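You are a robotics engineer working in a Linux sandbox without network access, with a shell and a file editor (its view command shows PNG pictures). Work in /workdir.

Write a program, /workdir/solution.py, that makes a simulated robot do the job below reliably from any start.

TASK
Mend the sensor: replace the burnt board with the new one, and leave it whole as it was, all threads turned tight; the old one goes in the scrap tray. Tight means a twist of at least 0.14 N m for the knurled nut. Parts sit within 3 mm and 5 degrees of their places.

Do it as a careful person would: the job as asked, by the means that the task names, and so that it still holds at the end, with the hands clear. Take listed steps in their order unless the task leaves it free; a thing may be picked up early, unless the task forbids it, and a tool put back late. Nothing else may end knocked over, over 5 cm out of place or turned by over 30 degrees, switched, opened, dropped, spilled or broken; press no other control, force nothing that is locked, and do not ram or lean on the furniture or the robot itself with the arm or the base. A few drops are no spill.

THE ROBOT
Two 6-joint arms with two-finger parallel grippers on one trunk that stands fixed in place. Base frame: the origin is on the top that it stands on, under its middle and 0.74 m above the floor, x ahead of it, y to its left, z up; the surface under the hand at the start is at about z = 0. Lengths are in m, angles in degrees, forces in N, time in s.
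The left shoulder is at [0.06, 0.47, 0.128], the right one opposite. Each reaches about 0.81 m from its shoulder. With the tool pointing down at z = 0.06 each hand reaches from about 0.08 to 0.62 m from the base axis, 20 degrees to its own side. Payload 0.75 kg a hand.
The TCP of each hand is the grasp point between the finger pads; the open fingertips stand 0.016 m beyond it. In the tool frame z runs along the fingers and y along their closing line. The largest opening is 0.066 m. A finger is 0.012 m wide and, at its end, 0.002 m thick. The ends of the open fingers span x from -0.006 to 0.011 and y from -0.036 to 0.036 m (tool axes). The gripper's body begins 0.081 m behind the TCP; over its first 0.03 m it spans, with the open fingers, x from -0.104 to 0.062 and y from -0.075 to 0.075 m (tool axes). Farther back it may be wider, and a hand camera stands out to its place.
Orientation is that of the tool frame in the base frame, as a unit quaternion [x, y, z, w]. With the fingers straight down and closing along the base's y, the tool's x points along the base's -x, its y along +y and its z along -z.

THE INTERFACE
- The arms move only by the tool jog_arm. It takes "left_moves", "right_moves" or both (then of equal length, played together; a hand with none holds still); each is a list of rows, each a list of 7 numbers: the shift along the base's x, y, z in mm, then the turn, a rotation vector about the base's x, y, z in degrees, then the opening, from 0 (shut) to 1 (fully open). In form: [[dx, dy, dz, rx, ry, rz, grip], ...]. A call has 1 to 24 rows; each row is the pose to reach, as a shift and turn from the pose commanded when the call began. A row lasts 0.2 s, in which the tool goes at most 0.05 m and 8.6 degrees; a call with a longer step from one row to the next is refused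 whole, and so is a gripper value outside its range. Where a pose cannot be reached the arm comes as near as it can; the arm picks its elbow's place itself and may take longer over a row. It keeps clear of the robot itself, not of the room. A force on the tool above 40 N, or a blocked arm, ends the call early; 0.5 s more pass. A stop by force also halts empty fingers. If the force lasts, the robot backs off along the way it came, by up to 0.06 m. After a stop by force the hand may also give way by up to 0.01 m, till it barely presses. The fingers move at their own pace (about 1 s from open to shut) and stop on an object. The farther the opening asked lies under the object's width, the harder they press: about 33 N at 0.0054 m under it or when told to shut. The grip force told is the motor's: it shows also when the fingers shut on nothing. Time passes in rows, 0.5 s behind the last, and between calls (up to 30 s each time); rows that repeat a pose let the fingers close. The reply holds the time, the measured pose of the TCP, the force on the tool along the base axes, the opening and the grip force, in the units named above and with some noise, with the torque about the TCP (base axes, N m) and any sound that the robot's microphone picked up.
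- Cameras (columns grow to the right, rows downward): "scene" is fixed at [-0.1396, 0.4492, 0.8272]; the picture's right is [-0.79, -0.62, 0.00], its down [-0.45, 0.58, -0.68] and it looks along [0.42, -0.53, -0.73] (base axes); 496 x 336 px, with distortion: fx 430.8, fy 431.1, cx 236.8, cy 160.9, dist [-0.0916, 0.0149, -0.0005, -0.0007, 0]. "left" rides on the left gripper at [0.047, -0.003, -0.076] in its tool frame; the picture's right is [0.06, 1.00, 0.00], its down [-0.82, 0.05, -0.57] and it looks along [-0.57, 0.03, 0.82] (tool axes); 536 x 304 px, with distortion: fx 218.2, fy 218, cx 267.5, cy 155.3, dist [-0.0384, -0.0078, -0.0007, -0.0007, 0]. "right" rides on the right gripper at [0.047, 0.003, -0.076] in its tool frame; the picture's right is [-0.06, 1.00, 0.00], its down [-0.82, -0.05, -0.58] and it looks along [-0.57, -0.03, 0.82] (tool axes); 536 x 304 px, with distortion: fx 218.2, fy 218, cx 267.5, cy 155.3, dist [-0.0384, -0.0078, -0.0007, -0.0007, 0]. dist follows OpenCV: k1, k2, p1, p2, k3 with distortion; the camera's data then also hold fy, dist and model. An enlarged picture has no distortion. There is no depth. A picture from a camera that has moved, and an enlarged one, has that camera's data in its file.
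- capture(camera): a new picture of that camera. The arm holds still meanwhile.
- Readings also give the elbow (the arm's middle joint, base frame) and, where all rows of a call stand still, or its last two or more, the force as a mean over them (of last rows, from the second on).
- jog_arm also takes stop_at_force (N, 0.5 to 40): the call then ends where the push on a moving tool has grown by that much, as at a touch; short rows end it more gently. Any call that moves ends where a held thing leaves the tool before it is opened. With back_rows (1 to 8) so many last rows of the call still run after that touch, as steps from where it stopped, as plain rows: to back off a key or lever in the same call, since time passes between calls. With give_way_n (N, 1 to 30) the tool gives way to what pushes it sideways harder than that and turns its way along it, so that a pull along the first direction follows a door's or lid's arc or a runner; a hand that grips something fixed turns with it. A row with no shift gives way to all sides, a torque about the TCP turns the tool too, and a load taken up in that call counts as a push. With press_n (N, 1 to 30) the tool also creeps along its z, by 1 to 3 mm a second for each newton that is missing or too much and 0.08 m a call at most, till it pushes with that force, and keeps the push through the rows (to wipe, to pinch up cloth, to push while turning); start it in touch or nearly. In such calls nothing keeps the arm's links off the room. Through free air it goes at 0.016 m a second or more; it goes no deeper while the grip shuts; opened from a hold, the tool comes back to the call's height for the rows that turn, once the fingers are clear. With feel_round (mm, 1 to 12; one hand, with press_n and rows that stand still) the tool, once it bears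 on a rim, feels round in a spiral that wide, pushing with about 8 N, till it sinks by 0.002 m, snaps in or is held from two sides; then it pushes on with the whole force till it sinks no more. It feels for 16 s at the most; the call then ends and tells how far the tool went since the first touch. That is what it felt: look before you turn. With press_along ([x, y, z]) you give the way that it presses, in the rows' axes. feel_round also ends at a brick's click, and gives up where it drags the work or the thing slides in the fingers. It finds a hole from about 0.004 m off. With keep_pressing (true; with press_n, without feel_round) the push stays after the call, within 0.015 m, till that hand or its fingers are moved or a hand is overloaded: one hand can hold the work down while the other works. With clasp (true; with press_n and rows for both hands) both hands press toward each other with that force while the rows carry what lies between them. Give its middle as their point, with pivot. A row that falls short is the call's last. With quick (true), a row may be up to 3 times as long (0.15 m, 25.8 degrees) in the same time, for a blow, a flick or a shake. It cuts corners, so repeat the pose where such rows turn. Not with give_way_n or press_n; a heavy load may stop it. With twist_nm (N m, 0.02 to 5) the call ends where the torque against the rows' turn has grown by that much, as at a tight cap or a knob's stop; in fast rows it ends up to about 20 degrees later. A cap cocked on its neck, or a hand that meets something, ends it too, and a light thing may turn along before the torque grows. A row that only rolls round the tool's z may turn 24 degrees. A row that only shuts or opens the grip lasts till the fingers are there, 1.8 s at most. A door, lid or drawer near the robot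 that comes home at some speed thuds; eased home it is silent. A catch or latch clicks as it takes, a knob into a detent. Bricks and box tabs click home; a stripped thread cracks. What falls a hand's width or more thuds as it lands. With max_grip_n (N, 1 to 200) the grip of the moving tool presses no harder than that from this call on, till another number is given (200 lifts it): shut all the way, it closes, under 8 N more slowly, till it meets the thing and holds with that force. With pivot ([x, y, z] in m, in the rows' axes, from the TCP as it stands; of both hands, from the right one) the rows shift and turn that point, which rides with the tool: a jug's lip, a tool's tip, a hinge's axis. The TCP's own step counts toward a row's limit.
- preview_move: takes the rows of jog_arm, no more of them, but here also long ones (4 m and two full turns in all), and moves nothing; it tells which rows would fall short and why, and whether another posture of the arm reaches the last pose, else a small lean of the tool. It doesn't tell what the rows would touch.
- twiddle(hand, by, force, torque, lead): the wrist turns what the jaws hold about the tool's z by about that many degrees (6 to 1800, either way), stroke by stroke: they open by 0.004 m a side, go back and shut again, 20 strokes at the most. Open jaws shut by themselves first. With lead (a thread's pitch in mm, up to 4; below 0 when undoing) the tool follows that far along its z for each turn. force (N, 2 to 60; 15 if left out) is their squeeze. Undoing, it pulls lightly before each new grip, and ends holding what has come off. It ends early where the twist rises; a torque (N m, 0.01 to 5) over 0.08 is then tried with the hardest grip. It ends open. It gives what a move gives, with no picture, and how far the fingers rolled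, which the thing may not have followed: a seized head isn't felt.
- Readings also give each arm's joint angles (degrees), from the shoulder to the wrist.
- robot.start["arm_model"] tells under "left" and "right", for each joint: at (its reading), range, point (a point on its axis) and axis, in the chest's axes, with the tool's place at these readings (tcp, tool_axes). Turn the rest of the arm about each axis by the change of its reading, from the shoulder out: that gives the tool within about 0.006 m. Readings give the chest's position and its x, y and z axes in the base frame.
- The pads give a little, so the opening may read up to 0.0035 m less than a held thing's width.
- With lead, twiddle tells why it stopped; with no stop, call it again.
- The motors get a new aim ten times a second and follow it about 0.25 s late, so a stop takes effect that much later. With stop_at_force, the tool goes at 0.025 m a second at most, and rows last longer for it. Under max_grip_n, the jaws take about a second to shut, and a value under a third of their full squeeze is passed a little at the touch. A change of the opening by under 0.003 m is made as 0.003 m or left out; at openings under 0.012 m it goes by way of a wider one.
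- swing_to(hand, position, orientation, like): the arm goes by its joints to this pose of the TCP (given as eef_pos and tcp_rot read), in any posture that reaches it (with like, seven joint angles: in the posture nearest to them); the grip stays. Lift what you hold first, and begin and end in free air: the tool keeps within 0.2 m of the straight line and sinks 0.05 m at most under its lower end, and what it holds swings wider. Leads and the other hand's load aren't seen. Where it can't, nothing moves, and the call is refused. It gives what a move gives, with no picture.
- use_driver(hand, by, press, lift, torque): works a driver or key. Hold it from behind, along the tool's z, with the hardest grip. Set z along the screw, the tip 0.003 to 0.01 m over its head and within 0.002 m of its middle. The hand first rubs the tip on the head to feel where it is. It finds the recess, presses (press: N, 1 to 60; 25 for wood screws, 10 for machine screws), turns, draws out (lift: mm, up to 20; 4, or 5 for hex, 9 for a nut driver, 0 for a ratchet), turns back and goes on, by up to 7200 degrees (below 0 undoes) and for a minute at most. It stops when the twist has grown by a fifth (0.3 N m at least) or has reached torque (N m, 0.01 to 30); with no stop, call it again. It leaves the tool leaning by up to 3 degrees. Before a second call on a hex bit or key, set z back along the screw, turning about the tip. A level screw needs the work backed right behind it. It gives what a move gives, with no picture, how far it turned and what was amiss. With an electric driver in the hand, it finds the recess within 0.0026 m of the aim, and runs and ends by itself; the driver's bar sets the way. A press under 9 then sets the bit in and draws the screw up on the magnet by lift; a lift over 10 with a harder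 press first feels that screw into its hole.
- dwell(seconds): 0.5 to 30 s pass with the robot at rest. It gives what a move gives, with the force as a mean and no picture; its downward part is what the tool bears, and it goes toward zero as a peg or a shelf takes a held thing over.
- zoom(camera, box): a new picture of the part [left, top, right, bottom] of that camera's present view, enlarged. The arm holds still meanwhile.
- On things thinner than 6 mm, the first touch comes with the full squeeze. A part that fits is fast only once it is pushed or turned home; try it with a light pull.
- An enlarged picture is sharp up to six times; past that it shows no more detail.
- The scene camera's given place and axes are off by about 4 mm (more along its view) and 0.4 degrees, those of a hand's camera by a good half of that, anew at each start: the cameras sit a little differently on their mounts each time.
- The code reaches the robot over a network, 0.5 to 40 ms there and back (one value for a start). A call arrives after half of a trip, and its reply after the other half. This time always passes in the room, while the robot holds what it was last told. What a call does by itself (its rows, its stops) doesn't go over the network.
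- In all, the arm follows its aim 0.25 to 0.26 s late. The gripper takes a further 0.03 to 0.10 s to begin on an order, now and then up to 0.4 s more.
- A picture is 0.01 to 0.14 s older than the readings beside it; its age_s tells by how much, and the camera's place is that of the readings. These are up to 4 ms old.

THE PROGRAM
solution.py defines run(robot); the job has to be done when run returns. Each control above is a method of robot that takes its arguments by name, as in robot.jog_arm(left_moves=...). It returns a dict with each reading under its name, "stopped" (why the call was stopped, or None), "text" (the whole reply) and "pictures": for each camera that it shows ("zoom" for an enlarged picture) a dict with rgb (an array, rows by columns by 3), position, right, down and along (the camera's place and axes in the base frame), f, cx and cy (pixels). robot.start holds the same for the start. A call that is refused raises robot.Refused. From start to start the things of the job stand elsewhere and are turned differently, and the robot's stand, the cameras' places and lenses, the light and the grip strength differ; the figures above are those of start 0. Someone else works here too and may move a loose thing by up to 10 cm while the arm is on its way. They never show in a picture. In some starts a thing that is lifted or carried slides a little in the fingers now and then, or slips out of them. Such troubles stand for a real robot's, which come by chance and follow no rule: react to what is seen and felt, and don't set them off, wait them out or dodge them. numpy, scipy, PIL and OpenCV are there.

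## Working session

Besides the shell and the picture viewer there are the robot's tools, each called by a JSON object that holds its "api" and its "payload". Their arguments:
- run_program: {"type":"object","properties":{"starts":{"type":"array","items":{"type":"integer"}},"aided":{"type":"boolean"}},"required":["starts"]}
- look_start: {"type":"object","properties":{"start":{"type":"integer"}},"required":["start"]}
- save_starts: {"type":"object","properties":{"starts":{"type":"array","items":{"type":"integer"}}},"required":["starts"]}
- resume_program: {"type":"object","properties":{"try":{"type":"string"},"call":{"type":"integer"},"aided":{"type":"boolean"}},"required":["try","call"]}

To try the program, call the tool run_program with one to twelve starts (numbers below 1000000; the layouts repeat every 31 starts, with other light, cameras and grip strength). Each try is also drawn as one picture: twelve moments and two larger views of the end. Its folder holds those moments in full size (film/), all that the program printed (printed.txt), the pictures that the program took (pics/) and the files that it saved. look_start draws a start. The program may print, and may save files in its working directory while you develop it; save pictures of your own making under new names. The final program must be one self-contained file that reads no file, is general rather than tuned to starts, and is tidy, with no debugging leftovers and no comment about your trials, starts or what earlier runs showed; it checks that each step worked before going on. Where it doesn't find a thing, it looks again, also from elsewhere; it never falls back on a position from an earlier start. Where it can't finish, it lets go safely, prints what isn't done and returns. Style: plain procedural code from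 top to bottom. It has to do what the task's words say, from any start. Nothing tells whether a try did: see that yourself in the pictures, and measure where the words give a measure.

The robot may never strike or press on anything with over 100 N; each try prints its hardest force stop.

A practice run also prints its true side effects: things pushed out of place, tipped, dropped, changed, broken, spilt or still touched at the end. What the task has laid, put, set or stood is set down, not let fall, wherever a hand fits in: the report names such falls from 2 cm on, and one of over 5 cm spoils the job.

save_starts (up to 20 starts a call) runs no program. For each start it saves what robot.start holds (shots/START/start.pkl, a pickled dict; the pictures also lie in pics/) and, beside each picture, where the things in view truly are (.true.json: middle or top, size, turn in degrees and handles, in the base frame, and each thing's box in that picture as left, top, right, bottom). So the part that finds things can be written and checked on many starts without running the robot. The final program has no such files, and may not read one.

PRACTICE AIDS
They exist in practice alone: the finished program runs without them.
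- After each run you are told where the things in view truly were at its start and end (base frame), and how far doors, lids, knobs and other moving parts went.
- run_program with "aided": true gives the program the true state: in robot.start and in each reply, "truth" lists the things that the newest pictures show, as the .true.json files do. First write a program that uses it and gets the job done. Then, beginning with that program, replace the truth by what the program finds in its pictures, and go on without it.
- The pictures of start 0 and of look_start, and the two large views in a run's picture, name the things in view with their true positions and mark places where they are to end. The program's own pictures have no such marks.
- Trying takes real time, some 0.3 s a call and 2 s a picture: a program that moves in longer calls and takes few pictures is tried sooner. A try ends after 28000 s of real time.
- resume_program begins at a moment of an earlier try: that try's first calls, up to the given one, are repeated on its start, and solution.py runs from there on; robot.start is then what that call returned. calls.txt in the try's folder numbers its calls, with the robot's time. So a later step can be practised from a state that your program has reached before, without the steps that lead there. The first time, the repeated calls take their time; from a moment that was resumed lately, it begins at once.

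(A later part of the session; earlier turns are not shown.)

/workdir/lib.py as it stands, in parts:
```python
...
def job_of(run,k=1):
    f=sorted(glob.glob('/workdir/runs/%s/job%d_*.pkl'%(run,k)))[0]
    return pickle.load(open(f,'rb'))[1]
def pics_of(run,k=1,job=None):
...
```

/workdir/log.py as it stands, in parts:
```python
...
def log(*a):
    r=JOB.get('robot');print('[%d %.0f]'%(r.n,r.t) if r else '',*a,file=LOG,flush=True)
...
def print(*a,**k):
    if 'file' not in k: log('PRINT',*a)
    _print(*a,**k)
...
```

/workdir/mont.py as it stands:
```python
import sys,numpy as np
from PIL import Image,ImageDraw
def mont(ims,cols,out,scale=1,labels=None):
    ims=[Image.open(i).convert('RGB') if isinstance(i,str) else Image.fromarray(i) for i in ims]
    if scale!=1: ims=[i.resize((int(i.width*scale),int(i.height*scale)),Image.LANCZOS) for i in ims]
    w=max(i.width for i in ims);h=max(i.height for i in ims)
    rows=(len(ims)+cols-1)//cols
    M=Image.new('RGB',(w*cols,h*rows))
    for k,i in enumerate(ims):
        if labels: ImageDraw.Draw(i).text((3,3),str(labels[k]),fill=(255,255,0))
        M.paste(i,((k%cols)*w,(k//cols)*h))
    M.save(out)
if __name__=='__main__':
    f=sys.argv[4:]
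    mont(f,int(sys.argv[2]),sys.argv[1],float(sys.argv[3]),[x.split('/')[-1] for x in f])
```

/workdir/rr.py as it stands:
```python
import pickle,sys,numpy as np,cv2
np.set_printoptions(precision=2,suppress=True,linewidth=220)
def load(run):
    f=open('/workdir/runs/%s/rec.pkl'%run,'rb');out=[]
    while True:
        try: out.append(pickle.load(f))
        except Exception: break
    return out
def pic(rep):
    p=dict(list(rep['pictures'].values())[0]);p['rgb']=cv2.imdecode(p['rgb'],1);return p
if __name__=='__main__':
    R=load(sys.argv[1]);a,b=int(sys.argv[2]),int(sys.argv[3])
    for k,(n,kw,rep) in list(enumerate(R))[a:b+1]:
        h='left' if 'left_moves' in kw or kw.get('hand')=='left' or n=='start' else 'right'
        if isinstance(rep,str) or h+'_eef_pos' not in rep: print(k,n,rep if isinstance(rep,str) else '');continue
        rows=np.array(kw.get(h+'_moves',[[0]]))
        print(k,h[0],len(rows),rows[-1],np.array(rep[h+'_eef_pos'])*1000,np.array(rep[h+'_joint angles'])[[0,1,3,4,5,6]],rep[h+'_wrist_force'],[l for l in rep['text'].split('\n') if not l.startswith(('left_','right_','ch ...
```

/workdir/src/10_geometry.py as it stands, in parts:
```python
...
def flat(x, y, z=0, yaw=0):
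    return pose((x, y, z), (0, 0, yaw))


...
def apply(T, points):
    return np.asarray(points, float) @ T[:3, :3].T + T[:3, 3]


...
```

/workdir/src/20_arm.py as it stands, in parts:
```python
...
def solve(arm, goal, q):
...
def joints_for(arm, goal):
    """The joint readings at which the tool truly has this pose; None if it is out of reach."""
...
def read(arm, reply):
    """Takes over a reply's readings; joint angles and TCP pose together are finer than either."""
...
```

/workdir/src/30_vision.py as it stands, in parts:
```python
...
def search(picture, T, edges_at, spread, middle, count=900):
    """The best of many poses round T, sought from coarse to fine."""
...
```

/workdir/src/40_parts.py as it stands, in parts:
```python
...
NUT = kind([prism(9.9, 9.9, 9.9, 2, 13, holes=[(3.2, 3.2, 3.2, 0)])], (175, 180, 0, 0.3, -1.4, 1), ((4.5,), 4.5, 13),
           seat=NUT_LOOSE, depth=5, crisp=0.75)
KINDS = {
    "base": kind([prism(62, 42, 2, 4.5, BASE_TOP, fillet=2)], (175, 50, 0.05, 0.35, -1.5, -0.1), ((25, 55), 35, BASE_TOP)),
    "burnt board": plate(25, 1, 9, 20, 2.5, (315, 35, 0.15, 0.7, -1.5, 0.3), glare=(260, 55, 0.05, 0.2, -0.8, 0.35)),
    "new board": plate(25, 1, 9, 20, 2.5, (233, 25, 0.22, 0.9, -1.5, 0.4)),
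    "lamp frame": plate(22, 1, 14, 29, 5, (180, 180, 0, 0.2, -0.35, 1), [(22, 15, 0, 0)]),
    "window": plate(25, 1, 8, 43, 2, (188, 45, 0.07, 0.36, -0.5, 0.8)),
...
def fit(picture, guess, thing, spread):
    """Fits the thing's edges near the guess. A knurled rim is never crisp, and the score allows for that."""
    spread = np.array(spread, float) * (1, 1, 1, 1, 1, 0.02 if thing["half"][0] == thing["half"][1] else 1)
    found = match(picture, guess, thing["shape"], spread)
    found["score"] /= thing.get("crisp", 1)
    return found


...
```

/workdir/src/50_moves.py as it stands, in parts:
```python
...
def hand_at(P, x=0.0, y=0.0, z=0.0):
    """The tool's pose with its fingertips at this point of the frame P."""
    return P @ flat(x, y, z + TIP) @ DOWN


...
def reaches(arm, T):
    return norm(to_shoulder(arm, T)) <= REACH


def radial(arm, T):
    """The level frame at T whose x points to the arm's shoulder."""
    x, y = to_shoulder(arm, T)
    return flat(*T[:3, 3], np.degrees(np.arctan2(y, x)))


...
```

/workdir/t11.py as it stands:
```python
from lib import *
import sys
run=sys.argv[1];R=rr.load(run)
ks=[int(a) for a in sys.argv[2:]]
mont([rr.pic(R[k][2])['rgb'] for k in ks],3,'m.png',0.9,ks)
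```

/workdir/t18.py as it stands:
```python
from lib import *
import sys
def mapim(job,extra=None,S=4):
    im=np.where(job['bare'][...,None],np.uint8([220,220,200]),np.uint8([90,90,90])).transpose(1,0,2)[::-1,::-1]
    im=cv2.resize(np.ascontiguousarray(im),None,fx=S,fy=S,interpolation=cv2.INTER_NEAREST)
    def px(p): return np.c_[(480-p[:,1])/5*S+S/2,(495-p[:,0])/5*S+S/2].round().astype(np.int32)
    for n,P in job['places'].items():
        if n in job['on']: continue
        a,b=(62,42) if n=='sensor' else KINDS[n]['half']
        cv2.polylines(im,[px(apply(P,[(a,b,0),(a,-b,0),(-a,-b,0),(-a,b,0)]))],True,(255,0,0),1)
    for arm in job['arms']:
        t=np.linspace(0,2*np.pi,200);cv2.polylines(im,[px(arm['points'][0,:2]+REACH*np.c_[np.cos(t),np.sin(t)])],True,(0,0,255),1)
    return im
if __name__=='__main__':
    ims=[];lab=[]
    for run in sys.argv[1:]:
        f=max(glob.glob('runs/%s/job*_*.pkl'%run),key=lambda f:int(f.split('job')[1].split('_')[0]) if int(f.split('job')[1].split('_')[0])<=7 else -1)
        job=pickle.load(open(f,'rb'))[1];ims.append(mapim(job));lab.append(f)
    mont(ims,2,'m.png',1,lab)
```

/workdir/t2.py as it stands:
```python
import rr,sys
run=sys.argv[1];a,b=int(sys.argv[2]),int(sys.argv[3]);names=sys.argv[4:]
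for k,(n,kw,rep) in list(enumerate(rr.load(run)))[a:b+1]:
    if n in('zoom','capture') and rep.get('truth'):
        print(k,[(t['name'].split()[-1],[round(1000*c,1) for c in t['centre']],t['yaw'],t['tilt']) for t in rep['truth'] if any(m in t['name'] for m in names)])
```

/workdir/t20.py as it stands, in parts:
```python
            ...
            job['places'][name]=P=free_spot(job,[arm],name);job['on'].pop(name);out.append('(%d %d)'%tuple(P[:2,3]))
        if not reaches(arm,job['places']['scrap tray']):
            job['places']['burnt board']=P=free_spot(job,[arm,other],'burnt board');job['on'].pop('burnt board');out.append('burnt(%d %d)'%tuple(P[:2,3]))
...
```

```bash
cd /workdir && python3 - <<'E'
s=open('t20.py').read()
s=s.replace("        if not reaches(arm,job['places']['scrap tray']):","        if reaches(other,job['places']['sensor']): pass\n        elif not reaches(arm,job['places']['scrap tray']):")
open('t20.py','w').write(s)
E
python3 t20.py; python3 t2.py 035_start20 470 500 lamp; sed -n 300,335p runs/035_start20/log.txt | cut -c1-200; sed -n 560,640p runs/035_start2/log.txt | cut -c1-200
```

```text
0 left (120 140) (300 70) (220 210) (120 230) (360 60) (250 340) burnt(260 -20)
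1 left (190 170) (310 160) (110 120) (230 230) (130 250) (360 220) burnt(150 -30)
2 right (200 -220) (240 -180) (300 -110) (190 -280) (210 -50) (340 -170) new(130 50)
3 left (140 50) (160 110) (330 120) (90 140) (180 200) (260 240)
5 left (190 60) (250 30) (120 120) (240 120) (170 230) (340 150)
6 right (240 -100) (190 -140) (300 -20) (90 -190) (170 -230) (230 -300)
7 left (330 150) (230 100) (250 190) (160 110) (140 240) (220 300) burnt(220 -30)
8 right (220 -60) (260 -10) (180 -140) (90 -130) (320 -40) (130 -250)
9 left (90 220) (250 100) (300 150) (190 280) (390 90) (210 20) burnt(140 -40)
10 right (250 -70) (170 -160) (90 -190) (310 -40) (290 -390) (410 -290)
11 right (240 -70) (260 -20) (100 -180) (180 -200) (330 -40) (280 -380)
12 left (90 150) (230 160) (310 70) (160 240) (230 280) (90 230) burnt(240 -10)
13 right (220 -130) (260 -170) (150 -120) (180 -250) (90 -240) (420 -400) new(180 40)
14 right (230 -70) (250 -20) (90 -190) (180 -210) (310 -50) (300 -360)
15 left (240 130) (360 120) (170 130) (300 190) (90 120) (190 260) burnt(190 -10)
16 left (170 120) (210 160) (200 280) (300 150) (230 80) (380 200) burnt(140 20)
17 left (210 100) (240 210) (220 300) (290 130) (180 40) (370 130) burnt(130 -50)
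20 left (250 90) (230 140) (170 110) (380 260) (200 230) (100 220) burnt(260 0)
22 right (100 -120) (200 -190) (120 -220) (200 -280) (290 -300) (370 -350) new(300 0)
23 left (260 90) (270 150) (180 110) (220 230) (90 130) (100 240) burnt(240 -20)
25 right (210 -140) (250 -90) (90 -220) (180 -230) (330 -70) (300 -400) new(260 20)
26 left (140 -20) (200 -20) (260 10) (130 70) (200 130) (100 200)
29 left (120 60) (320 40) (290 170) (110 150) (180 200) (110 -30)
475 [('frame', [158.0, 187.0, 7.0], -55.0, 0)]
477 [('frame', [158.0, 187.0, 7.0], -55.0, 0)]
480 [('frame', [158.0, 187.0, 7.0], -55.0, 0)]
482 [('frame', [156.0, 205.0, 7.0], -55.0, 0)]
490 [('frame', [155.0, 238.0, 7.0], -54.0, 0)]
492 [('frame', [155.0, 238.0, 7.0], -54.0, 0)]
495 [('frame', [155.0, 238.0, 7.0], -54.0, 0)]
497 [('frame', [155.0, 238.0, 7.0], -54.0, 0)]
499 [('frame', [155.0, 238.0, 7.0], -54.0, 0)]
[470 570]   go z17 (1.1 0.3 5.5 0.1 -0.1 -0.3) F(0.4 0.2 15.0) Tz-0.07 w49.3 
[475 575]    rec 0.73 n438 (0.2 0.4 0.3 0.0 -0.1 0.1) tilt 0.1
[475 575]    rec 0.76 n672 (0.3 0.3 0.5 0.0 0.0 0.1) tilt 0.0
[477 576]    rec 0.75 n438 (-0.3 -0.2 -0.1 -0.0 -0.1 -0.1) tilt 0.2
[477 576]    rec 0.78 n670 (-0.3 -0.3 0.0 0.0 0.0 -0.0) tilt 0.0
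[477 576]    rec 0.77 n264 (0.3 -0.5 1.1 -0.1 -0.2 -0.4) tilt 0.3
[477 576]  located left sensor (346.6 94.7 0.6 104.0) [(345, 94, 0, -76.0, 0)] {} 1
[477 576] STEP 9 put the lamp frame on
[480 579]    rec 0.89 n406 (-0.1 -0.0 -0.6 -0.1 -0.0 0.1) tilt 0.1
[482 580]    rec 0.70 n402 (4.3 -4.3 -0.9 -0.2 -2.0 0.1) tilt 2.0
[482 580]  located left lamp frame (160.7 194.4 -1.5 124.9) [(156, 205, 0, -55.0, 0)]  1
[482 580]   down (159.0 196.9 19.5) open 66
[484 582]   settle True (0.1 -0.5 3.6 -0.3 0.1 -0.0)
[485 583]   go z4 (1.5 -1.7 10.5 -0.9 -0.7 1.0) F(-5.4 11.8 37.1) Tz0.33 w66.0 
[485 583] PRINT Trying again: the fingers met something on their way down
[489 590]   go z132 (0.6 1.3 -6.2 0.4 0.5 0.4) F(-4.7 6.3 -1.9) Tz0.01 w66.0 
[490 590]    rec 0.76 n671 (-0.3 0.0 0.5 0.0 0.0 0.0) tilt 0.0
[490 590]    rec 0.59 n755 (0.7 0.1 0.8 -0.0 0.8 -0.0) tilt 0.8
[492 592]    rec 0.78 n670 (0.4 -0.2 -0.1 -0.0 -0.1 0.0) tilt 0.1
[492 592]    rec 0.59 n757 (1.2 -0.2 0.2 -0.1 0.4 0.0) tilt 0.4
[492 592]    rec 0.45 n404 (1.3 -0.4 -0.7 -0.0 -0.2 1.0) tilt 0.2
[492 592]  located left sensor (346.7 94.8 0.4 104.1) [(345, 94, 0, -76.0, 0)] {} 1
[495 594]    rec 0.25 n405 (8.2 -17.4 -1.7 0.2 -0.0 2.5) tilt 0.2
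[497 596]    cand [('0.81', '(156.0 239.2)'), ('0.39', '(429.2 -63.6)'), ('0.37', '(434.6 -33.5)')]
[499 598]    rec 0.87 n404 (-0.6 -0.7 -1.1 0.1 -0.0 0.2) tilt 0.1
[501 599]    rec 0.85 n404 (-0.3 -0.5 0.6 -0.1 -0.0 -0.1) tilt 0.1
[501 599]  located left lamp frame (157.4 239.2 -0.5 125.5) [(155, 238, 0, -54.0, 0)]  1
[501 599]   down (155.7 241.6 20.5) open 53
[503 601]   settle True (0.4 -1.2 2.4 -0.4 0.1 -0.2)
[504 603]   go z5 (0.8 -0.3 0.6 0.3 -0.1 -0.3) F(1.3 -1.2 3.5) Tz0.02 w53.0 
[504 603]   settle True (0.8 -0.3 0.6 0.3 -0.1 -0.3)
[506 605]   shut lamp frame (157.1 241.3 21.3) F(1.5 -1.1 0.1) Tz0.01 w42.8 
[507 607]   go z20 (0.2 -1.3 2.3 -0.3 -0.4 0.1) F(0.6 -0.8 -6.1) Tz0.03 w42.8 
[509 610]   go z115 (0.5 1.3 -6.8 0.7 0.5 0.1) F(-2.9 5.9 -2.1) Tz0.03 w42.8 
[510 610]    rec 0.78 n416 (-0.1 -0.8 -0.7 0.1 -0.1 -0.0) tilt 0.2
[510 610]  glanced sensor
[807 954]   roll -330 wr-165 sl0.3 (105.7 -179.6 91.5) F(0.9 5.0 10.3) Tz0.03 w18.6 
[813 962]    rec 0.82 n299 (-0.1 0.0 0.4 0.1 -0.0 0.0) tilt 0.1
[813 962]    rec 0.90 n93 (-0.0 -0.1 0.2 0.0 -0.0 0.0) tilt 0.1
[813 962]  watch far nut True 69.1 (130.5 -151.4 0.1 49.2) [(144, -152, 0, -133.0, 0)] [67, 68]
[818 966]   settle True (0.6 -0.0 0.3 -0.3 -0.3 -0.1)
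[819 967]   shut far nut (106.1 -180.0 92.0) F(-0.4 -1.1 -0.4) Tz0.03 w18.7 
[821 972]   roll -330 wr-165 sl0.4 (105.8 -180.0 90.3) F(0.2 2.0 16.0) Tz0.04 w18.7 
[827 980]    rec 0.82 n320 (0.0 -0.1 -0.2 0.0 0.0 -0.1) tilt 0.1
[827 980]    rec 0.82 n93 (0.0 -0.1 0.3 0.0 -0.0 0.0) tilt 0.1
[827 980]  watch far nut True 68.5 (130.7 -151.4 -0.0 49.1) [(144, -152, 0, -133.0, 0)] [67, 67]
[830 983]   settle True (0.6 0.2 0.6 0.0 -0.3 0.1)
[831 984]   shut far nut (105.9 -180.3 91.5) F(-0.7 3.0 2.9) Tz0.03 w17.5 
[833 991]   roll -330 wr-52 sl-0.0 (105.8 -180.5 90.7) F(-1.6 -1.2 -0.1) Tz-0.15 w17.5 stopped in row 20 (right hand): the torque grew by the amount asked; the commanded pose is
[835 993]   roll -4 wr-54 sl2.2 (105.7 -180.5 90.6) F(0.5 0.3 15.3) Tz0.20 w17.5 
[836 994]   roll -4 wr-57 sl2.7 (105.7 -180.5 90.6) F(-1.0 -3.2 11.9) Tz0.27 w17.5 
[837 995]   roll -4 wr-61 sl3.0 (105.7 -180.5 90.6) F(-0.5 -1.3 13.8) Tz0.28 w17.5 
[842 999]    rec 0.78 n426 (0.6 -0.7 -1.1 0.3 0.1 -0.4) tilt 0.3
[842 999]    rec 0.84 n94 (-0.1 -0.1 -0.5 -0.0 0.0 -0.0) tilt 0.3
[842 999]  watch far nut True 67.1 (132.0 -151.5 -1.0 48.7) [(144, -152, 0, -133.0, 0)] [67, 67]
[844 1002]    rec 0.76 n339 (-0.8 1.3 1.8 0.3 0.1 0.6) tilt 0.3
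[844 1002]    rec 0.81 n95 (-0.1 -0.1 -0.4 0.0 0.0 0.0) tilt 0.3
[844 1002]  watch far nut True 66.8 (130.8 -151.4 0.8 49.4) [(144, -152, 0, -133.0, 0)] [67, 67]
[844 1002] STEP 15 check that the near nut has stayed tight
[849 1006]    rec 0.83 n450 (-0.7 -0.7 -0.9 0.2 0.6 -0.3) tilt 0.7
[849 1006]    rec 0.93 n95 (-0.1 -0.0 0.9 0.0 0.0 0.0) tilt 0.7
[849 1006]  watch near nut True 69.9 (131.8 -151.9 -0.5 49.1) [(144, -152, 0, -133.0, 0)] [67, 67]
[849 1006]   down (156.7 -123.2 91.4) open 32
[852 1008]   settle True (0.9 -0.3 1.6 -0.2 -0.7 0.2)
[853 1010]   go z75 (-1.0 -1.1 -0.0 -0.2 -0.2 -0.1) F(-0.1 -0.7 2.9) Tz0.00 w32.5 
[855 1011]   settle True (-0.0 -0.5 0.1 0.2 0.0 0.0)
[857 1012]    rec 0.82 n439 (-0.9 0.1 0.8 -0.0 0.7 -0.5) tilt 0.7
[857 1012]    rec 0.78 n94 (-0.1 -0.1 -0.6 -0.0 -0.0 0.0) tilt 0.7
[857 1012]  watch near nut True 69.3 (131.8 -151.7 -0.2 48.6) [(144, -152, 0, -133.0, 0)] [67, 67]
[857 1012]   settle True (-0.6 -0.3 0.3 0.3 0.1 0.1)
[858 1013]   shut near nut (156.9 -123.9 91.6) F(1.8 1.5 -0.2) Tz0.01 w18.4 
[861 1016]   roll -4 wr163 sl2.1 (156.8 -123.9 91.5) F(1.2 3.5 11.1) Tz0.32 w18.4 
[866 1020]    rec 0.78 n438 (-2.8 0.1 -0.1 -0.2 1.9 0.2) tilt 1.9
[866 1020]    rec 0.83 n95 (0.0 -0.3 2.8 0.0 0.0 0.0) tilt 1.9
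[866 1020]  watch near nut True 71.2 (131.5 -151.6 -1.6 48.8) [(144, -152, 0, -133.0, 0)] [67, 67]
[868 1023]    rec 0.71 n354 (-0.9 -0.8 1.0 -0.5 -0.8 -0.4) tilt 1.0
[868 1023]    rec 0.68 n95 (0.0 -0.2 -0.5 0.0 -0.0 -0.0) tilt 1.0
[868 1023]  watch near nut True 70.7 (130.1 -153.2 -0.1 48.3) [(144, -152, 0, -133.0, 0)] [67, 67]
[868 1023] PRINT Trying again: the near nut is not down and tight
[873 1027]    rec 0.76 n719 (1.4 -0.7 0.2 -0.4 0.1 0.4) tilt 0.4
[873 1027]    rec 0.75 n745 (1.4 -0.7 0.2 -0.4 0.0 0.4) tilt 0.4
[875 1028]    rec 0.77 n700 (-0.0 0.0 -0.3 -0.5 0.5 -0.0) tilt 0.7
[875 1028]    rec 0.74 n732 (0.0 0.0 -0.2 -0.5 0.5 -0.0) tilt 0.7
[879 1031]    rec 0.74 n356 (-0.4 -1.0 -0.3 -0.5 0.7 -0.1) tilt 0.8
[879 1031]    rec 0.75 n95 (-0.0 -0.2 -4.9 -0.0 -0.0 0.0) tilt 0.8
[879 1031]  watch near nut True 65.1 (131.9 -151.2 -0.8 48.6) [(144, -152, 0, -133.0, 0)] [67, 67]
[879 1031]  located right sensor (131.9 -151.2 -0.8 48.6) [(144, -152, 0, -133.0, 0)] {'far nut': np.float64(66.8), 'near nut': np.float64(65.1)} 7
[882 1035]    rec 0.75 n422 (-1.6 -0.7 0.8 0.2 -0.3 0.5) tilt 0.3
[882 1035]    rec 0.85 n94 (0.0 -0.1 1.5 -0.0 0.0 -0.0) tilt 0.3
[882 1035]  watch near nut True 66.6 (131.3 -153.4 0.2 49.2) [(144, -152, 0, -133.0, 0)] [67, 67]
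[882 1035]   down (156.1 -124.6 90.7) open 32
[884 1037]   settle True (-0.3 -0.6 2.2 -0.4 -0.2 -0.2)
[885 1038]   go z75 (-0.3 0.4 0.1 -0.3 -0.1 0.1) F(-0.8 1.1 3.7) Tz0.02 w31.9 
[885 1038]   settle True (-0.3 0.4 0.1 -0.3 -0.1 0.1)
[887 1039]    rec 0.78 n449 (0.6 0.7 0.3 -0.1 0.7 -0.6) tilt 0.7
[887 1039]    rec 0.82 n94 (-0.1 -0.1 2.6 -0.0 -0.0 0.0) tilt 0.7
[887 1039]  watch near nut True 69.2 (131.7 -151.6 -0.0 48.6) [(144, -152, 0, -133.0, 0)] [67, 67]
[894 1044]   settle True (0.6 0.1 -0.4 -0.1 -0.3 -0.1)
[895 1046]   shut near nut (156.9 -123.3 91.2) F(1.5 2.6 -0.3) Tz-0.02 w18.1 
[897 1048]   roll -330 wr156 sl0.0 (158.2 -120.2 91.4) F(1.1 7.2 -0.3) Tz-0.14 w16.3 stopped in row 3 (right hand): the torque grew by the amount asked; the commanded pose is 
[899 1050]   roll -4 wr154 sl2.5 (156.6 -119.4 90.7) F(0.0 3.1 9.6) Tz-0.04 w15.4 
[900 1050]   roll -4 wr151 sl2.9 (157.3 -119.1 90.6) F(1.8 7.8 11.3) Tz0.10 w14.7 
[901 1051]   roll -4 wr147 sl3.2 (158.0 -119.2 90.8) F(3.8 9.0 11.4) Tz0.10 w14.1 
[902 1052]   roll -4 wr143 sl3.2 (158.7 -119.3 90.7) F(3.4 10.6 12.3) Tz0.18 w13.7 
[903 1053]   roll -4 wr139 sl3.4 (159.5 -119.4 90.6) F(3.8 9.2 12.3) Tz0.12 w12.9 
[904 1054]   roll -4 wr137 sl5.0 (159.8 -119.4 90.6) F(3.9 7.5 12.6) Tz0.38 w12.7 
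[909 1058]    rec 0.81 n403 (-6.9 1.6 -0.3 0.6 1.5 2.4) tilt 1.6
[909 1058]    rec 0.91 n94 (-0.1 -0.1 0.1 0.0 0.0 0.0) tilt 1.6
[909 1058]  watch near nut True 68.4 (128.0 -154.7 -1.4 50.9) [(141, -154, 0, -130.0, 0)] [67, 67]
[911 1061]    rec 0.78 n365 (0.9 -0.2 1.4 -0.4 -0.6 -0.4) tilt 0.8
[911 1061]    rec 0.68 n95 (0.0 -0.1 -0.4 0.0 -0.0 0.0) tilt 0.8
[911 1061]  watch near nut True 67.9 (127.7 -154.5 0.5 50.5) [(141, -154, 0, -130.0, 0)] [67, 67]
[911 1061] PRINT The sensor is mended, both nuts are tight and the burnt board is in the scrap tray.
[915 1068] END
```

```bash
cd /workdir && python3 t11.py 035_start2 849 857 866 868 879 887 842 844 911; python3 t2.py 035_start2 840 912 nut bezel | cut -c1-200; grep -n "watch near nut" runs/035_start2/log.txt | cut -c1-120
```

```text
842 [('bezel', [144.0, -151.0, 63.0], -133.0, 0), ('nut', [170.0, -124.0, 73.0], 136.0, 0), ('nut', [118.0, -180.0, 73.0], 131.0, 0)]
844 [('bezel', [144.0, -151.0, 63.0], -133.0, 0), ('nut', [170.0, -124.0, 73.0], 136.0, 0), ('nut', [118.0, -180.0, 73.0], 131.0, 0)]
849 [('bezel', [144.0, -151.0, 63.0], -133.0, 0), ('nut', [170.0, -124.0, 73.0], 136.0, 0), ('nut', [118.0, -180.0, 73.0], 131.0, 0)]
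857 [('bezel', [144.0, -151.0, 63.0], -133.0, 0), ('nut', [170.0, -124.0, 73.0], 136.0, 0), ('nut', [118.0, -180.0, 73.0], 131.0, 0)]
866 [('bezel', [144.0, -151.0, 63.0], -133.0, 0), ('nut', [170.0, -124.0, 73.0], 134.0, 0), ('nut', [118.0, -180.0, 73.0], 131.0, 0)]
868 [('bezel', [144.0, -151.0, 63.0], -133.0, 0), ('nut', [170.0, -124.0, 73.0], 134.0, 0), ('nut', [118.0, -180.0, 73.0], 131.0, 0)]
873 [('bezel', [144.0, -151.0, 63.0], -133.0, 0), ('nut', [170.0, -124.0, 73.0], 134.0, 0), ('nut', [118.0, -180.0, 73.0], 131.0, 0)]
875 [('bezel', [144.0, -151.0, 63.0], -133.0, 0), ('nut', [170.0, -124.0, 73.0], 134.0, 0), ('nut', [118.0, -180.0, 73.0], 131.0, 0)]
879 [('bezel', [144.0, -151.0, 63.0], -133.0, 0), ('nut', [170.0, -124.0, 73.0], 134.0, 0), ('nut', [118.0, -180.0, 73.0], 131.0, 0)]
882 [('bezel', [144.0, -151.0, 63.0], -133.0, 0), ('nut', [170.0, -124.0, 73.0], 134.0, 0), ('nut', [118.0, -180.0, 73.0], 131.0, 0)]
887 [('bezel', [144.0, -151.0, 63.0], -133.0, 0), ('nut', [170.0, -124.0, 73.0], 134.0, 0), ('nut', [118.0, -180.0, 73.0], 131.0, 0)]
909 [('bezel', [141.0, -153.0, 63.0], -130.0, 0), ('nut', [166.0, -125.0, 73.0], 123.0, 0), ('nut', [117.0, -183.0, 73.0], 134.0, 0)]
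911 [('bezel', [141.0, -153.0, 63.0], -130.0, 0), ('nut', [166.0, -125.0, 73.0], 123.0, 0), ('nut', [117.0, -183.0, 73.0], 134.0, 0)]
35:[58 76]  watch near nut True 67.4 (131.4 -151.8 -0.3 47.7) [(144, -151, 0, -133.0, 0)] [67, 67]
42:[65 82]  watch near nut True 67.5 (131.5 -151.9 -0.6 47.8) [(144, -151, 0, -133.0, 0)] [67, 67]
48:[74 96]  watch near nut True 68.4 (131.4 -151.6 -0.8 47.9) [(144, -151, 0, -133.0, 0)] [68, 67]
54:[86 112]  watch near nut True 69.3 (131.7 -151.7 -0.6 47.9) [(144, -151, 0, -133.0, 0)] [69, 67]
60:[96 126]  watch near nut True 70.2 (131.5 -151.8 -0.5 47.9) [(144, -151, 0, -133.0, 0)] [70, 67]
66:[106 141]  watch near nut True 71.2 (131.6 -151.7 -0.5 47.8) [(144, -151, 0, -133.0, 0)] [70, 67]
72:[116 156]  watch near nut True 72.1 (131.4 -151.8 -0.3 47.8) [(144, -151, 0, -133.0, 0)] [71, 67]
83:[133 177]  watch near nut True 73.0 (131.8 -151.9 -0.7 47.5) [(145, -151, 0, -134.0, 0)] [72, 67]
423:[613 698]  watch near nut True 71.7 (132.6 -150.9 -0.6 47.6) [(145, -151, 0, -134.0, 0)] [73, 0]
427:[616 702]  watch near nut True 72.1 (132.4 -152.5 0.5 47.8) [(145, -151, 0, -134.0, 0)] [73, 0]
434:[623 708]  watch near nut True 74.1 (132.3 -151.1 0.2 47.4) [(145, -151, 0, -134.0, 0)] [73, 0]
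440:[633 725]  watch near nut True 73.3 (132.4 -151.2 0.1 47.4) [(145, -151, 0, -134.0, 0)] [72, 0]
445:[638 729]  watch near nut True 73.5 (132.4 -151.3 0.2 47.5) [(145, -151, 0, -134.0, 0)] [72, 0]
451:[648 745]  watch near nut True 72.6 (132.3 -150.9 0.1 47.5) [(145, -151, 0, -134.0, 0)] [71, 0]
457:[659 761]  watch near nut True 71.7 (132.2 -151.2 0.0 47.5) [(145, -151, 0, -134.0, 0)] [70, 0]
463:[669 778]  watch near nut True 70.8 (132.3 -151.0 0.1 47.5) [(145, -151, 0, -134.0, 0)] [69, 0]
469:[679 794]  watch near nut True 70.5 (132.3 -151.4 -1.1 47.6) [(145, -151, 0, -134.0, 0)] [68, 0]
475:[688 810]  watch near nut True 69.5 (132.4 -151.1 -0.2 47.5) [(145, -151, 0, -134.0, 0)] [67, 0]
482:[702 825]  watch near nut True 67.8 (131.7 -151.7 0.2 47.7) [(145, -151, 0, -134.0, 0)] [67, 0]
485:[704 828]  watch near nut True 68.9 (132.3 -151.0 -0.2 47.7) [(145, -151, 0, -134.0, 0)] [67, 0]
585:[849 1006]  watch near nut True 69.9 (131.8 -151.9 -0.5 49.1) [(144, -152, 0, -133.0, 0)] [67, 67]
592:[857 1012]  watch near nut True 69.3 (131.8 -151.7 -0.2 48.6) [(144, -152, 0, -133.0, 0)] [67, 67]
598:[866 1020]  watch near nut True 71.2 (131.5 -151.6 -1.6 48.8) [(144, -152, 0, -133.0, 0)] [67, 67]
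601:[868 1023]  watch near nut True 70.7 (130.1 -153.2 -0.1 48.3) [(144, -152, 0, -133.0, 0)] [67, 67]
609:[879 1031]  watch near nut True 65.1 (131.9 -151.2 -0.8 48.6) [(144, -152, 0, -133.0, 0)] [67, 67]
613:[882 1035]  watch near nut True 66.6 (131.3 -153.4 0.2 49.2) [(144, -152, 0, -133.0, 0)] [67, 67]
620:[887 1039]  watch near nut True 69.2 (131.7 -151.6 -0.0 48.6) [(144, -152, 0, -133.0, 0)] [67, 67]
632:[909 1058]  watch near nut True 68.4 (128.0 -154.7 -1.4 50.9) [(141, -154, 0, -130.0, 0)] [67, 67]
635:[911 1061]  watch near nut True 67.9 (127.7 -154.5 0.5 50.5) [(141, -154, 0, -130.0, 0)] [67, 67]
```

View /workdir/m.png

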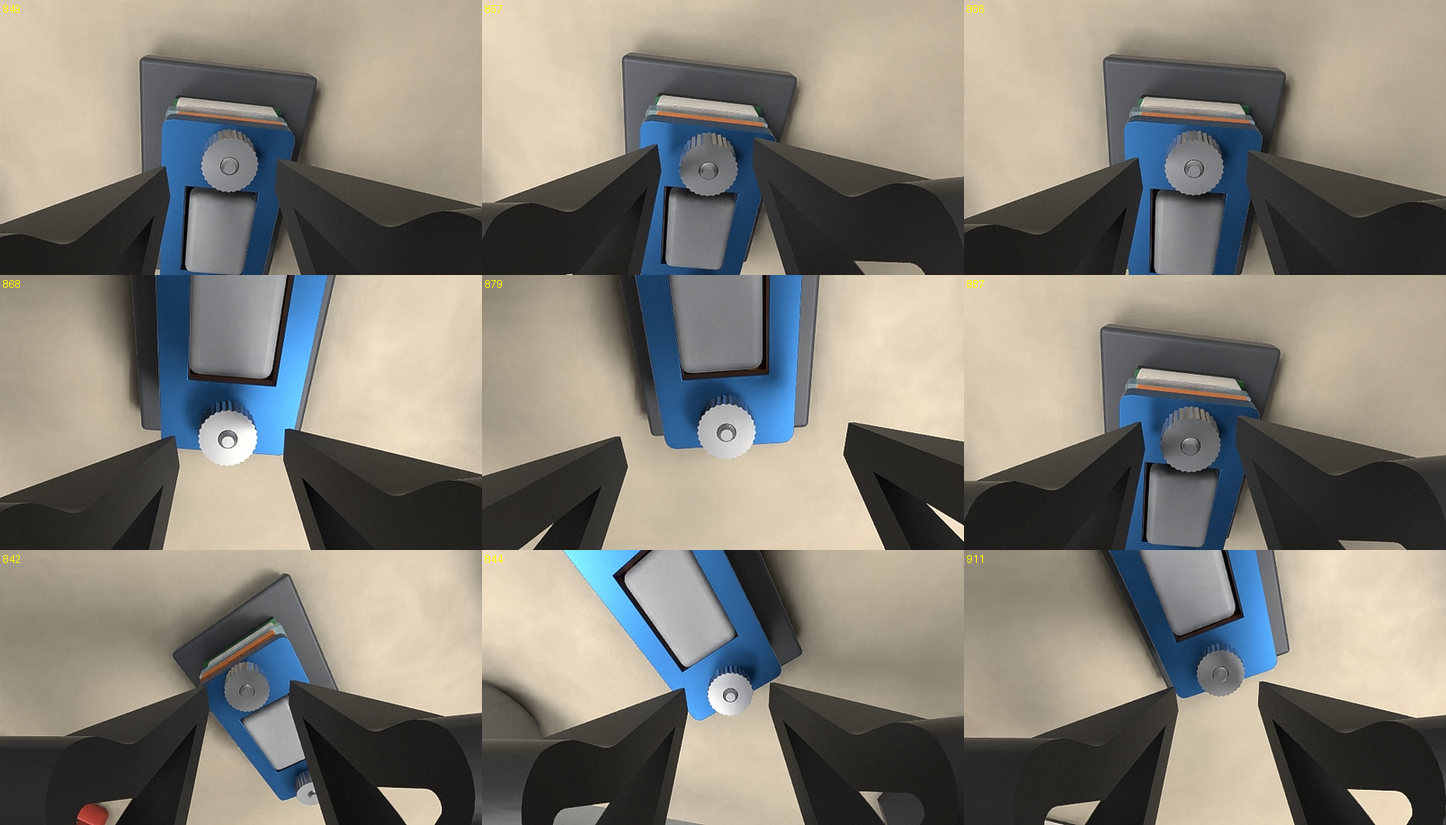

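```bash
cd /workdir && cat > t21.py <<'E'
from lib import *
import re,sys
def tri(rays):
    A=sum(np.eye(3)-np.outer(d,d) for o,d in rays);b=sum((np.eye(3)-np.outer(d,d))@o for o,d in rays);return np.linalg.solve(A,b)
for run in sys.argv[1:]:
    L=open('runs/%s/log.txt'%run).read().split('\n');pairs=[]
    W=[(i,l) for i,l in enumerate(L) if ' watch ' in l or 'roll' in l or 'settle' in l or 'STEP' in l]
    for a,b,c in zip(W,W[1:],W[2:]):
        if 'roll -4' in a[1] and ' watch ' in b[1] and ' watch ' in c[1]: pairs.append((b[1],c[1]))
    if not pairs: continue
    job=job_of(run,13);job,pics=pics_of(run,job=job)
    for pr in pairs:
        rays=[];hs=[];zs=[]
        for l in pr:
            k=int(l[1:].split()[0]);name=re.search(r'watch (\w+ nut)',l)[1];h=float(l.split()[6]);x,y,z,yaw=map(float,re.search(r'\(([-\d. ]+)\)',l)[1].split())
            p=pics[k];stud=flat(x,y,z,yaw)@flat(KINDS[name]['x'],0,h)
            nut=fit(p,stud,NUT,(1,1,1,.3,.3,1));c=apply(nut['pose'],(0,0,13));o=p['pose'][:3,3];rays.append((o,(c-o)/norm(c-o)));hs.append(h);zs.append(z)
        print(run,name,'old %.1f'%np.mean(hs),'tri %.1f'%(tri(rays)[2]-13),'sensor z %.1f'%np.mean(zs),'rel %.1f'%(tri(rays)[2]-13-np.mean(zs)))
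E
time python3 t21.py $(ls -d runs/03[0-5]_* runs/02[2-9]_* | cut -d/ -f2) 2>&1 | tail -70
```

```text
022_start2 near nut old 67.3 tri 67.0 sensor z -0.8 rel 67.7
022_start2 near nut old 67.6 tri 66.9 sensor z -0.6 rel 67.4
022_start2 near nut old 67.7 tri 67.5 sensor z -0.8 rel 68.2
022_start2 near nut old 68.2 tri 67.5 sensor z -0.7 rel 68.2
022_start2 near nut old 67.5 tri 67.0 sensor z -0.7 rel 67.7
022_start2 near nut old 67.5 tri 67.4 sensor z -0.5 rel 67.9
035_start11 near nut old 67.8 tri 67.6 sensor z -0.3 rel 67.9
035_start11 far nut old 66.7 tri 67.7 sensor z 0.7 rel 67.0
035_start11 near nut old 67.8 tri 67.4 sensor z 0.0 rel 67.4
035_start12 near nut old 66.6 tri 68.1 sensor z 0.9 rel 67.2
035_start12 far nut old 67.7 tri 67.6 sensor z -0.2 rel 67.8
035_start12 near nut old 66.9 tri 68.7 sensor z 0.7 rel 68.1
035_start14 near nut old 68.3 tri 68.6 sensor z 0.1 rel 68.5
035_start14 far nut old 67.8 tri 68.3 sensor z 0.2 rel 68.1
035_start14 near nut old 68.3 tri 68.7 sensor z 0.2 rel 68.5
035_start2 near nut old 68.3 tri 67.4 sensor z 0.0 rel 67.4
035_start2 far nut old 66.9 tri 67.8 sensor z -0.1 rel 67.9
035_start2 near nut old 71.0 tri 67.7 sensor z -0.9 rel 68.6
035_start2 near nut old 68.2 tri 67.7 sensor z -0.4 rel 68.2
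035_start20 near nut old 67.2 tri 68.0 sensor z 0.3 rel 67.7
035_start20 far nut old 68.4 tri 68.3 sensor z 0.9 rel 67.3
035_start20 near nut old 66.9 tri 68.5 sensor z 1.0 rel 67.5
035_start23 near nut old 67.2 tri 68.2 sensor z 0.1 rel 68.1
035_start23 far nut old 67.0 tri 68.6 sensor z 0.5 rel 68.1
035_start23 near nut old 66.8 tri 68.4 sensor z 0.8 rel 67.5
035_start6 near nut old 66.9 tri 67.8 sensor z 1.6 rel 66.2
035_start6 far nut old 67.4 tri 67.5 sensor z 0.4 rel 67.1
035_start6 near nut old 67.4 tri 68.3 sensor z 0.4 rel 67.9
035_start9 near nut old 68.3 tri 68.0 sensor z -0.0 rel 68.1
035_start9 far nut old 67.2 tri 67.7 sensor z 0.0 rel 67.7
035_start9 near nut old 67.0 tri 68.1 sensor z 0.4 rel 67.7
real	0m14.433s
user	0m13.790s
sys	0m0.473s
```

```bash
cd /workdir && python3 - <<'E'
from lib import *
job=job_of('035_start23',2);arm=job['arms'][0];print(arm['limits'],arm['offset'])
for z in (5,105,140,200,255):
    row=[]
    for r in (450,480,500,520,540,550,565,580):
        P=flat(60+r*0.5,470-r*0.866);q=joints_for(arm,hand_at(radial(arm,P),z=z));row.append(None if q is None else int(q[2]))
    print(z,row)
E
grep -h "roll -4" runs/035_*/log.txt | awk '{print $(NF-1),$NF}' | sed 's/Tz//;s/w//' | awk '$1>=0.28{print $2}' | sort -n | tr '\n' ' '; grep -l "out of reach" runs/035_*/calls.txt | head
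```

```text
[[-175.  175.]
 [-104.   70.]
 [   2.  178.]
 [-175.  175.]
 [-105.  126.]
 [-175.  175.]] [ 0.19 -0.19  0.04 -0.49 -0.39  2.48]
5 [92, 83, 77, 69, 61, 57, 49, 39]
105 [83, 74, 66, 58, 49, 43, 31, None]
140 [78, 68, 61, 52, 40, 32, None, None]
200 [67, 56, 46, 33, None, None, None, None]
255 [53, 37, None, None, None, None, None, None]
12.7 17.4 17.4 17.4 17.5 17.5 17.5 17.5 17.5 17.5 17.5 17.5 17.5 17.5 17.5 17.5 17.5 17.6 17.6 17.6 17.7 18.4 18.7 18.7 18.9 
```

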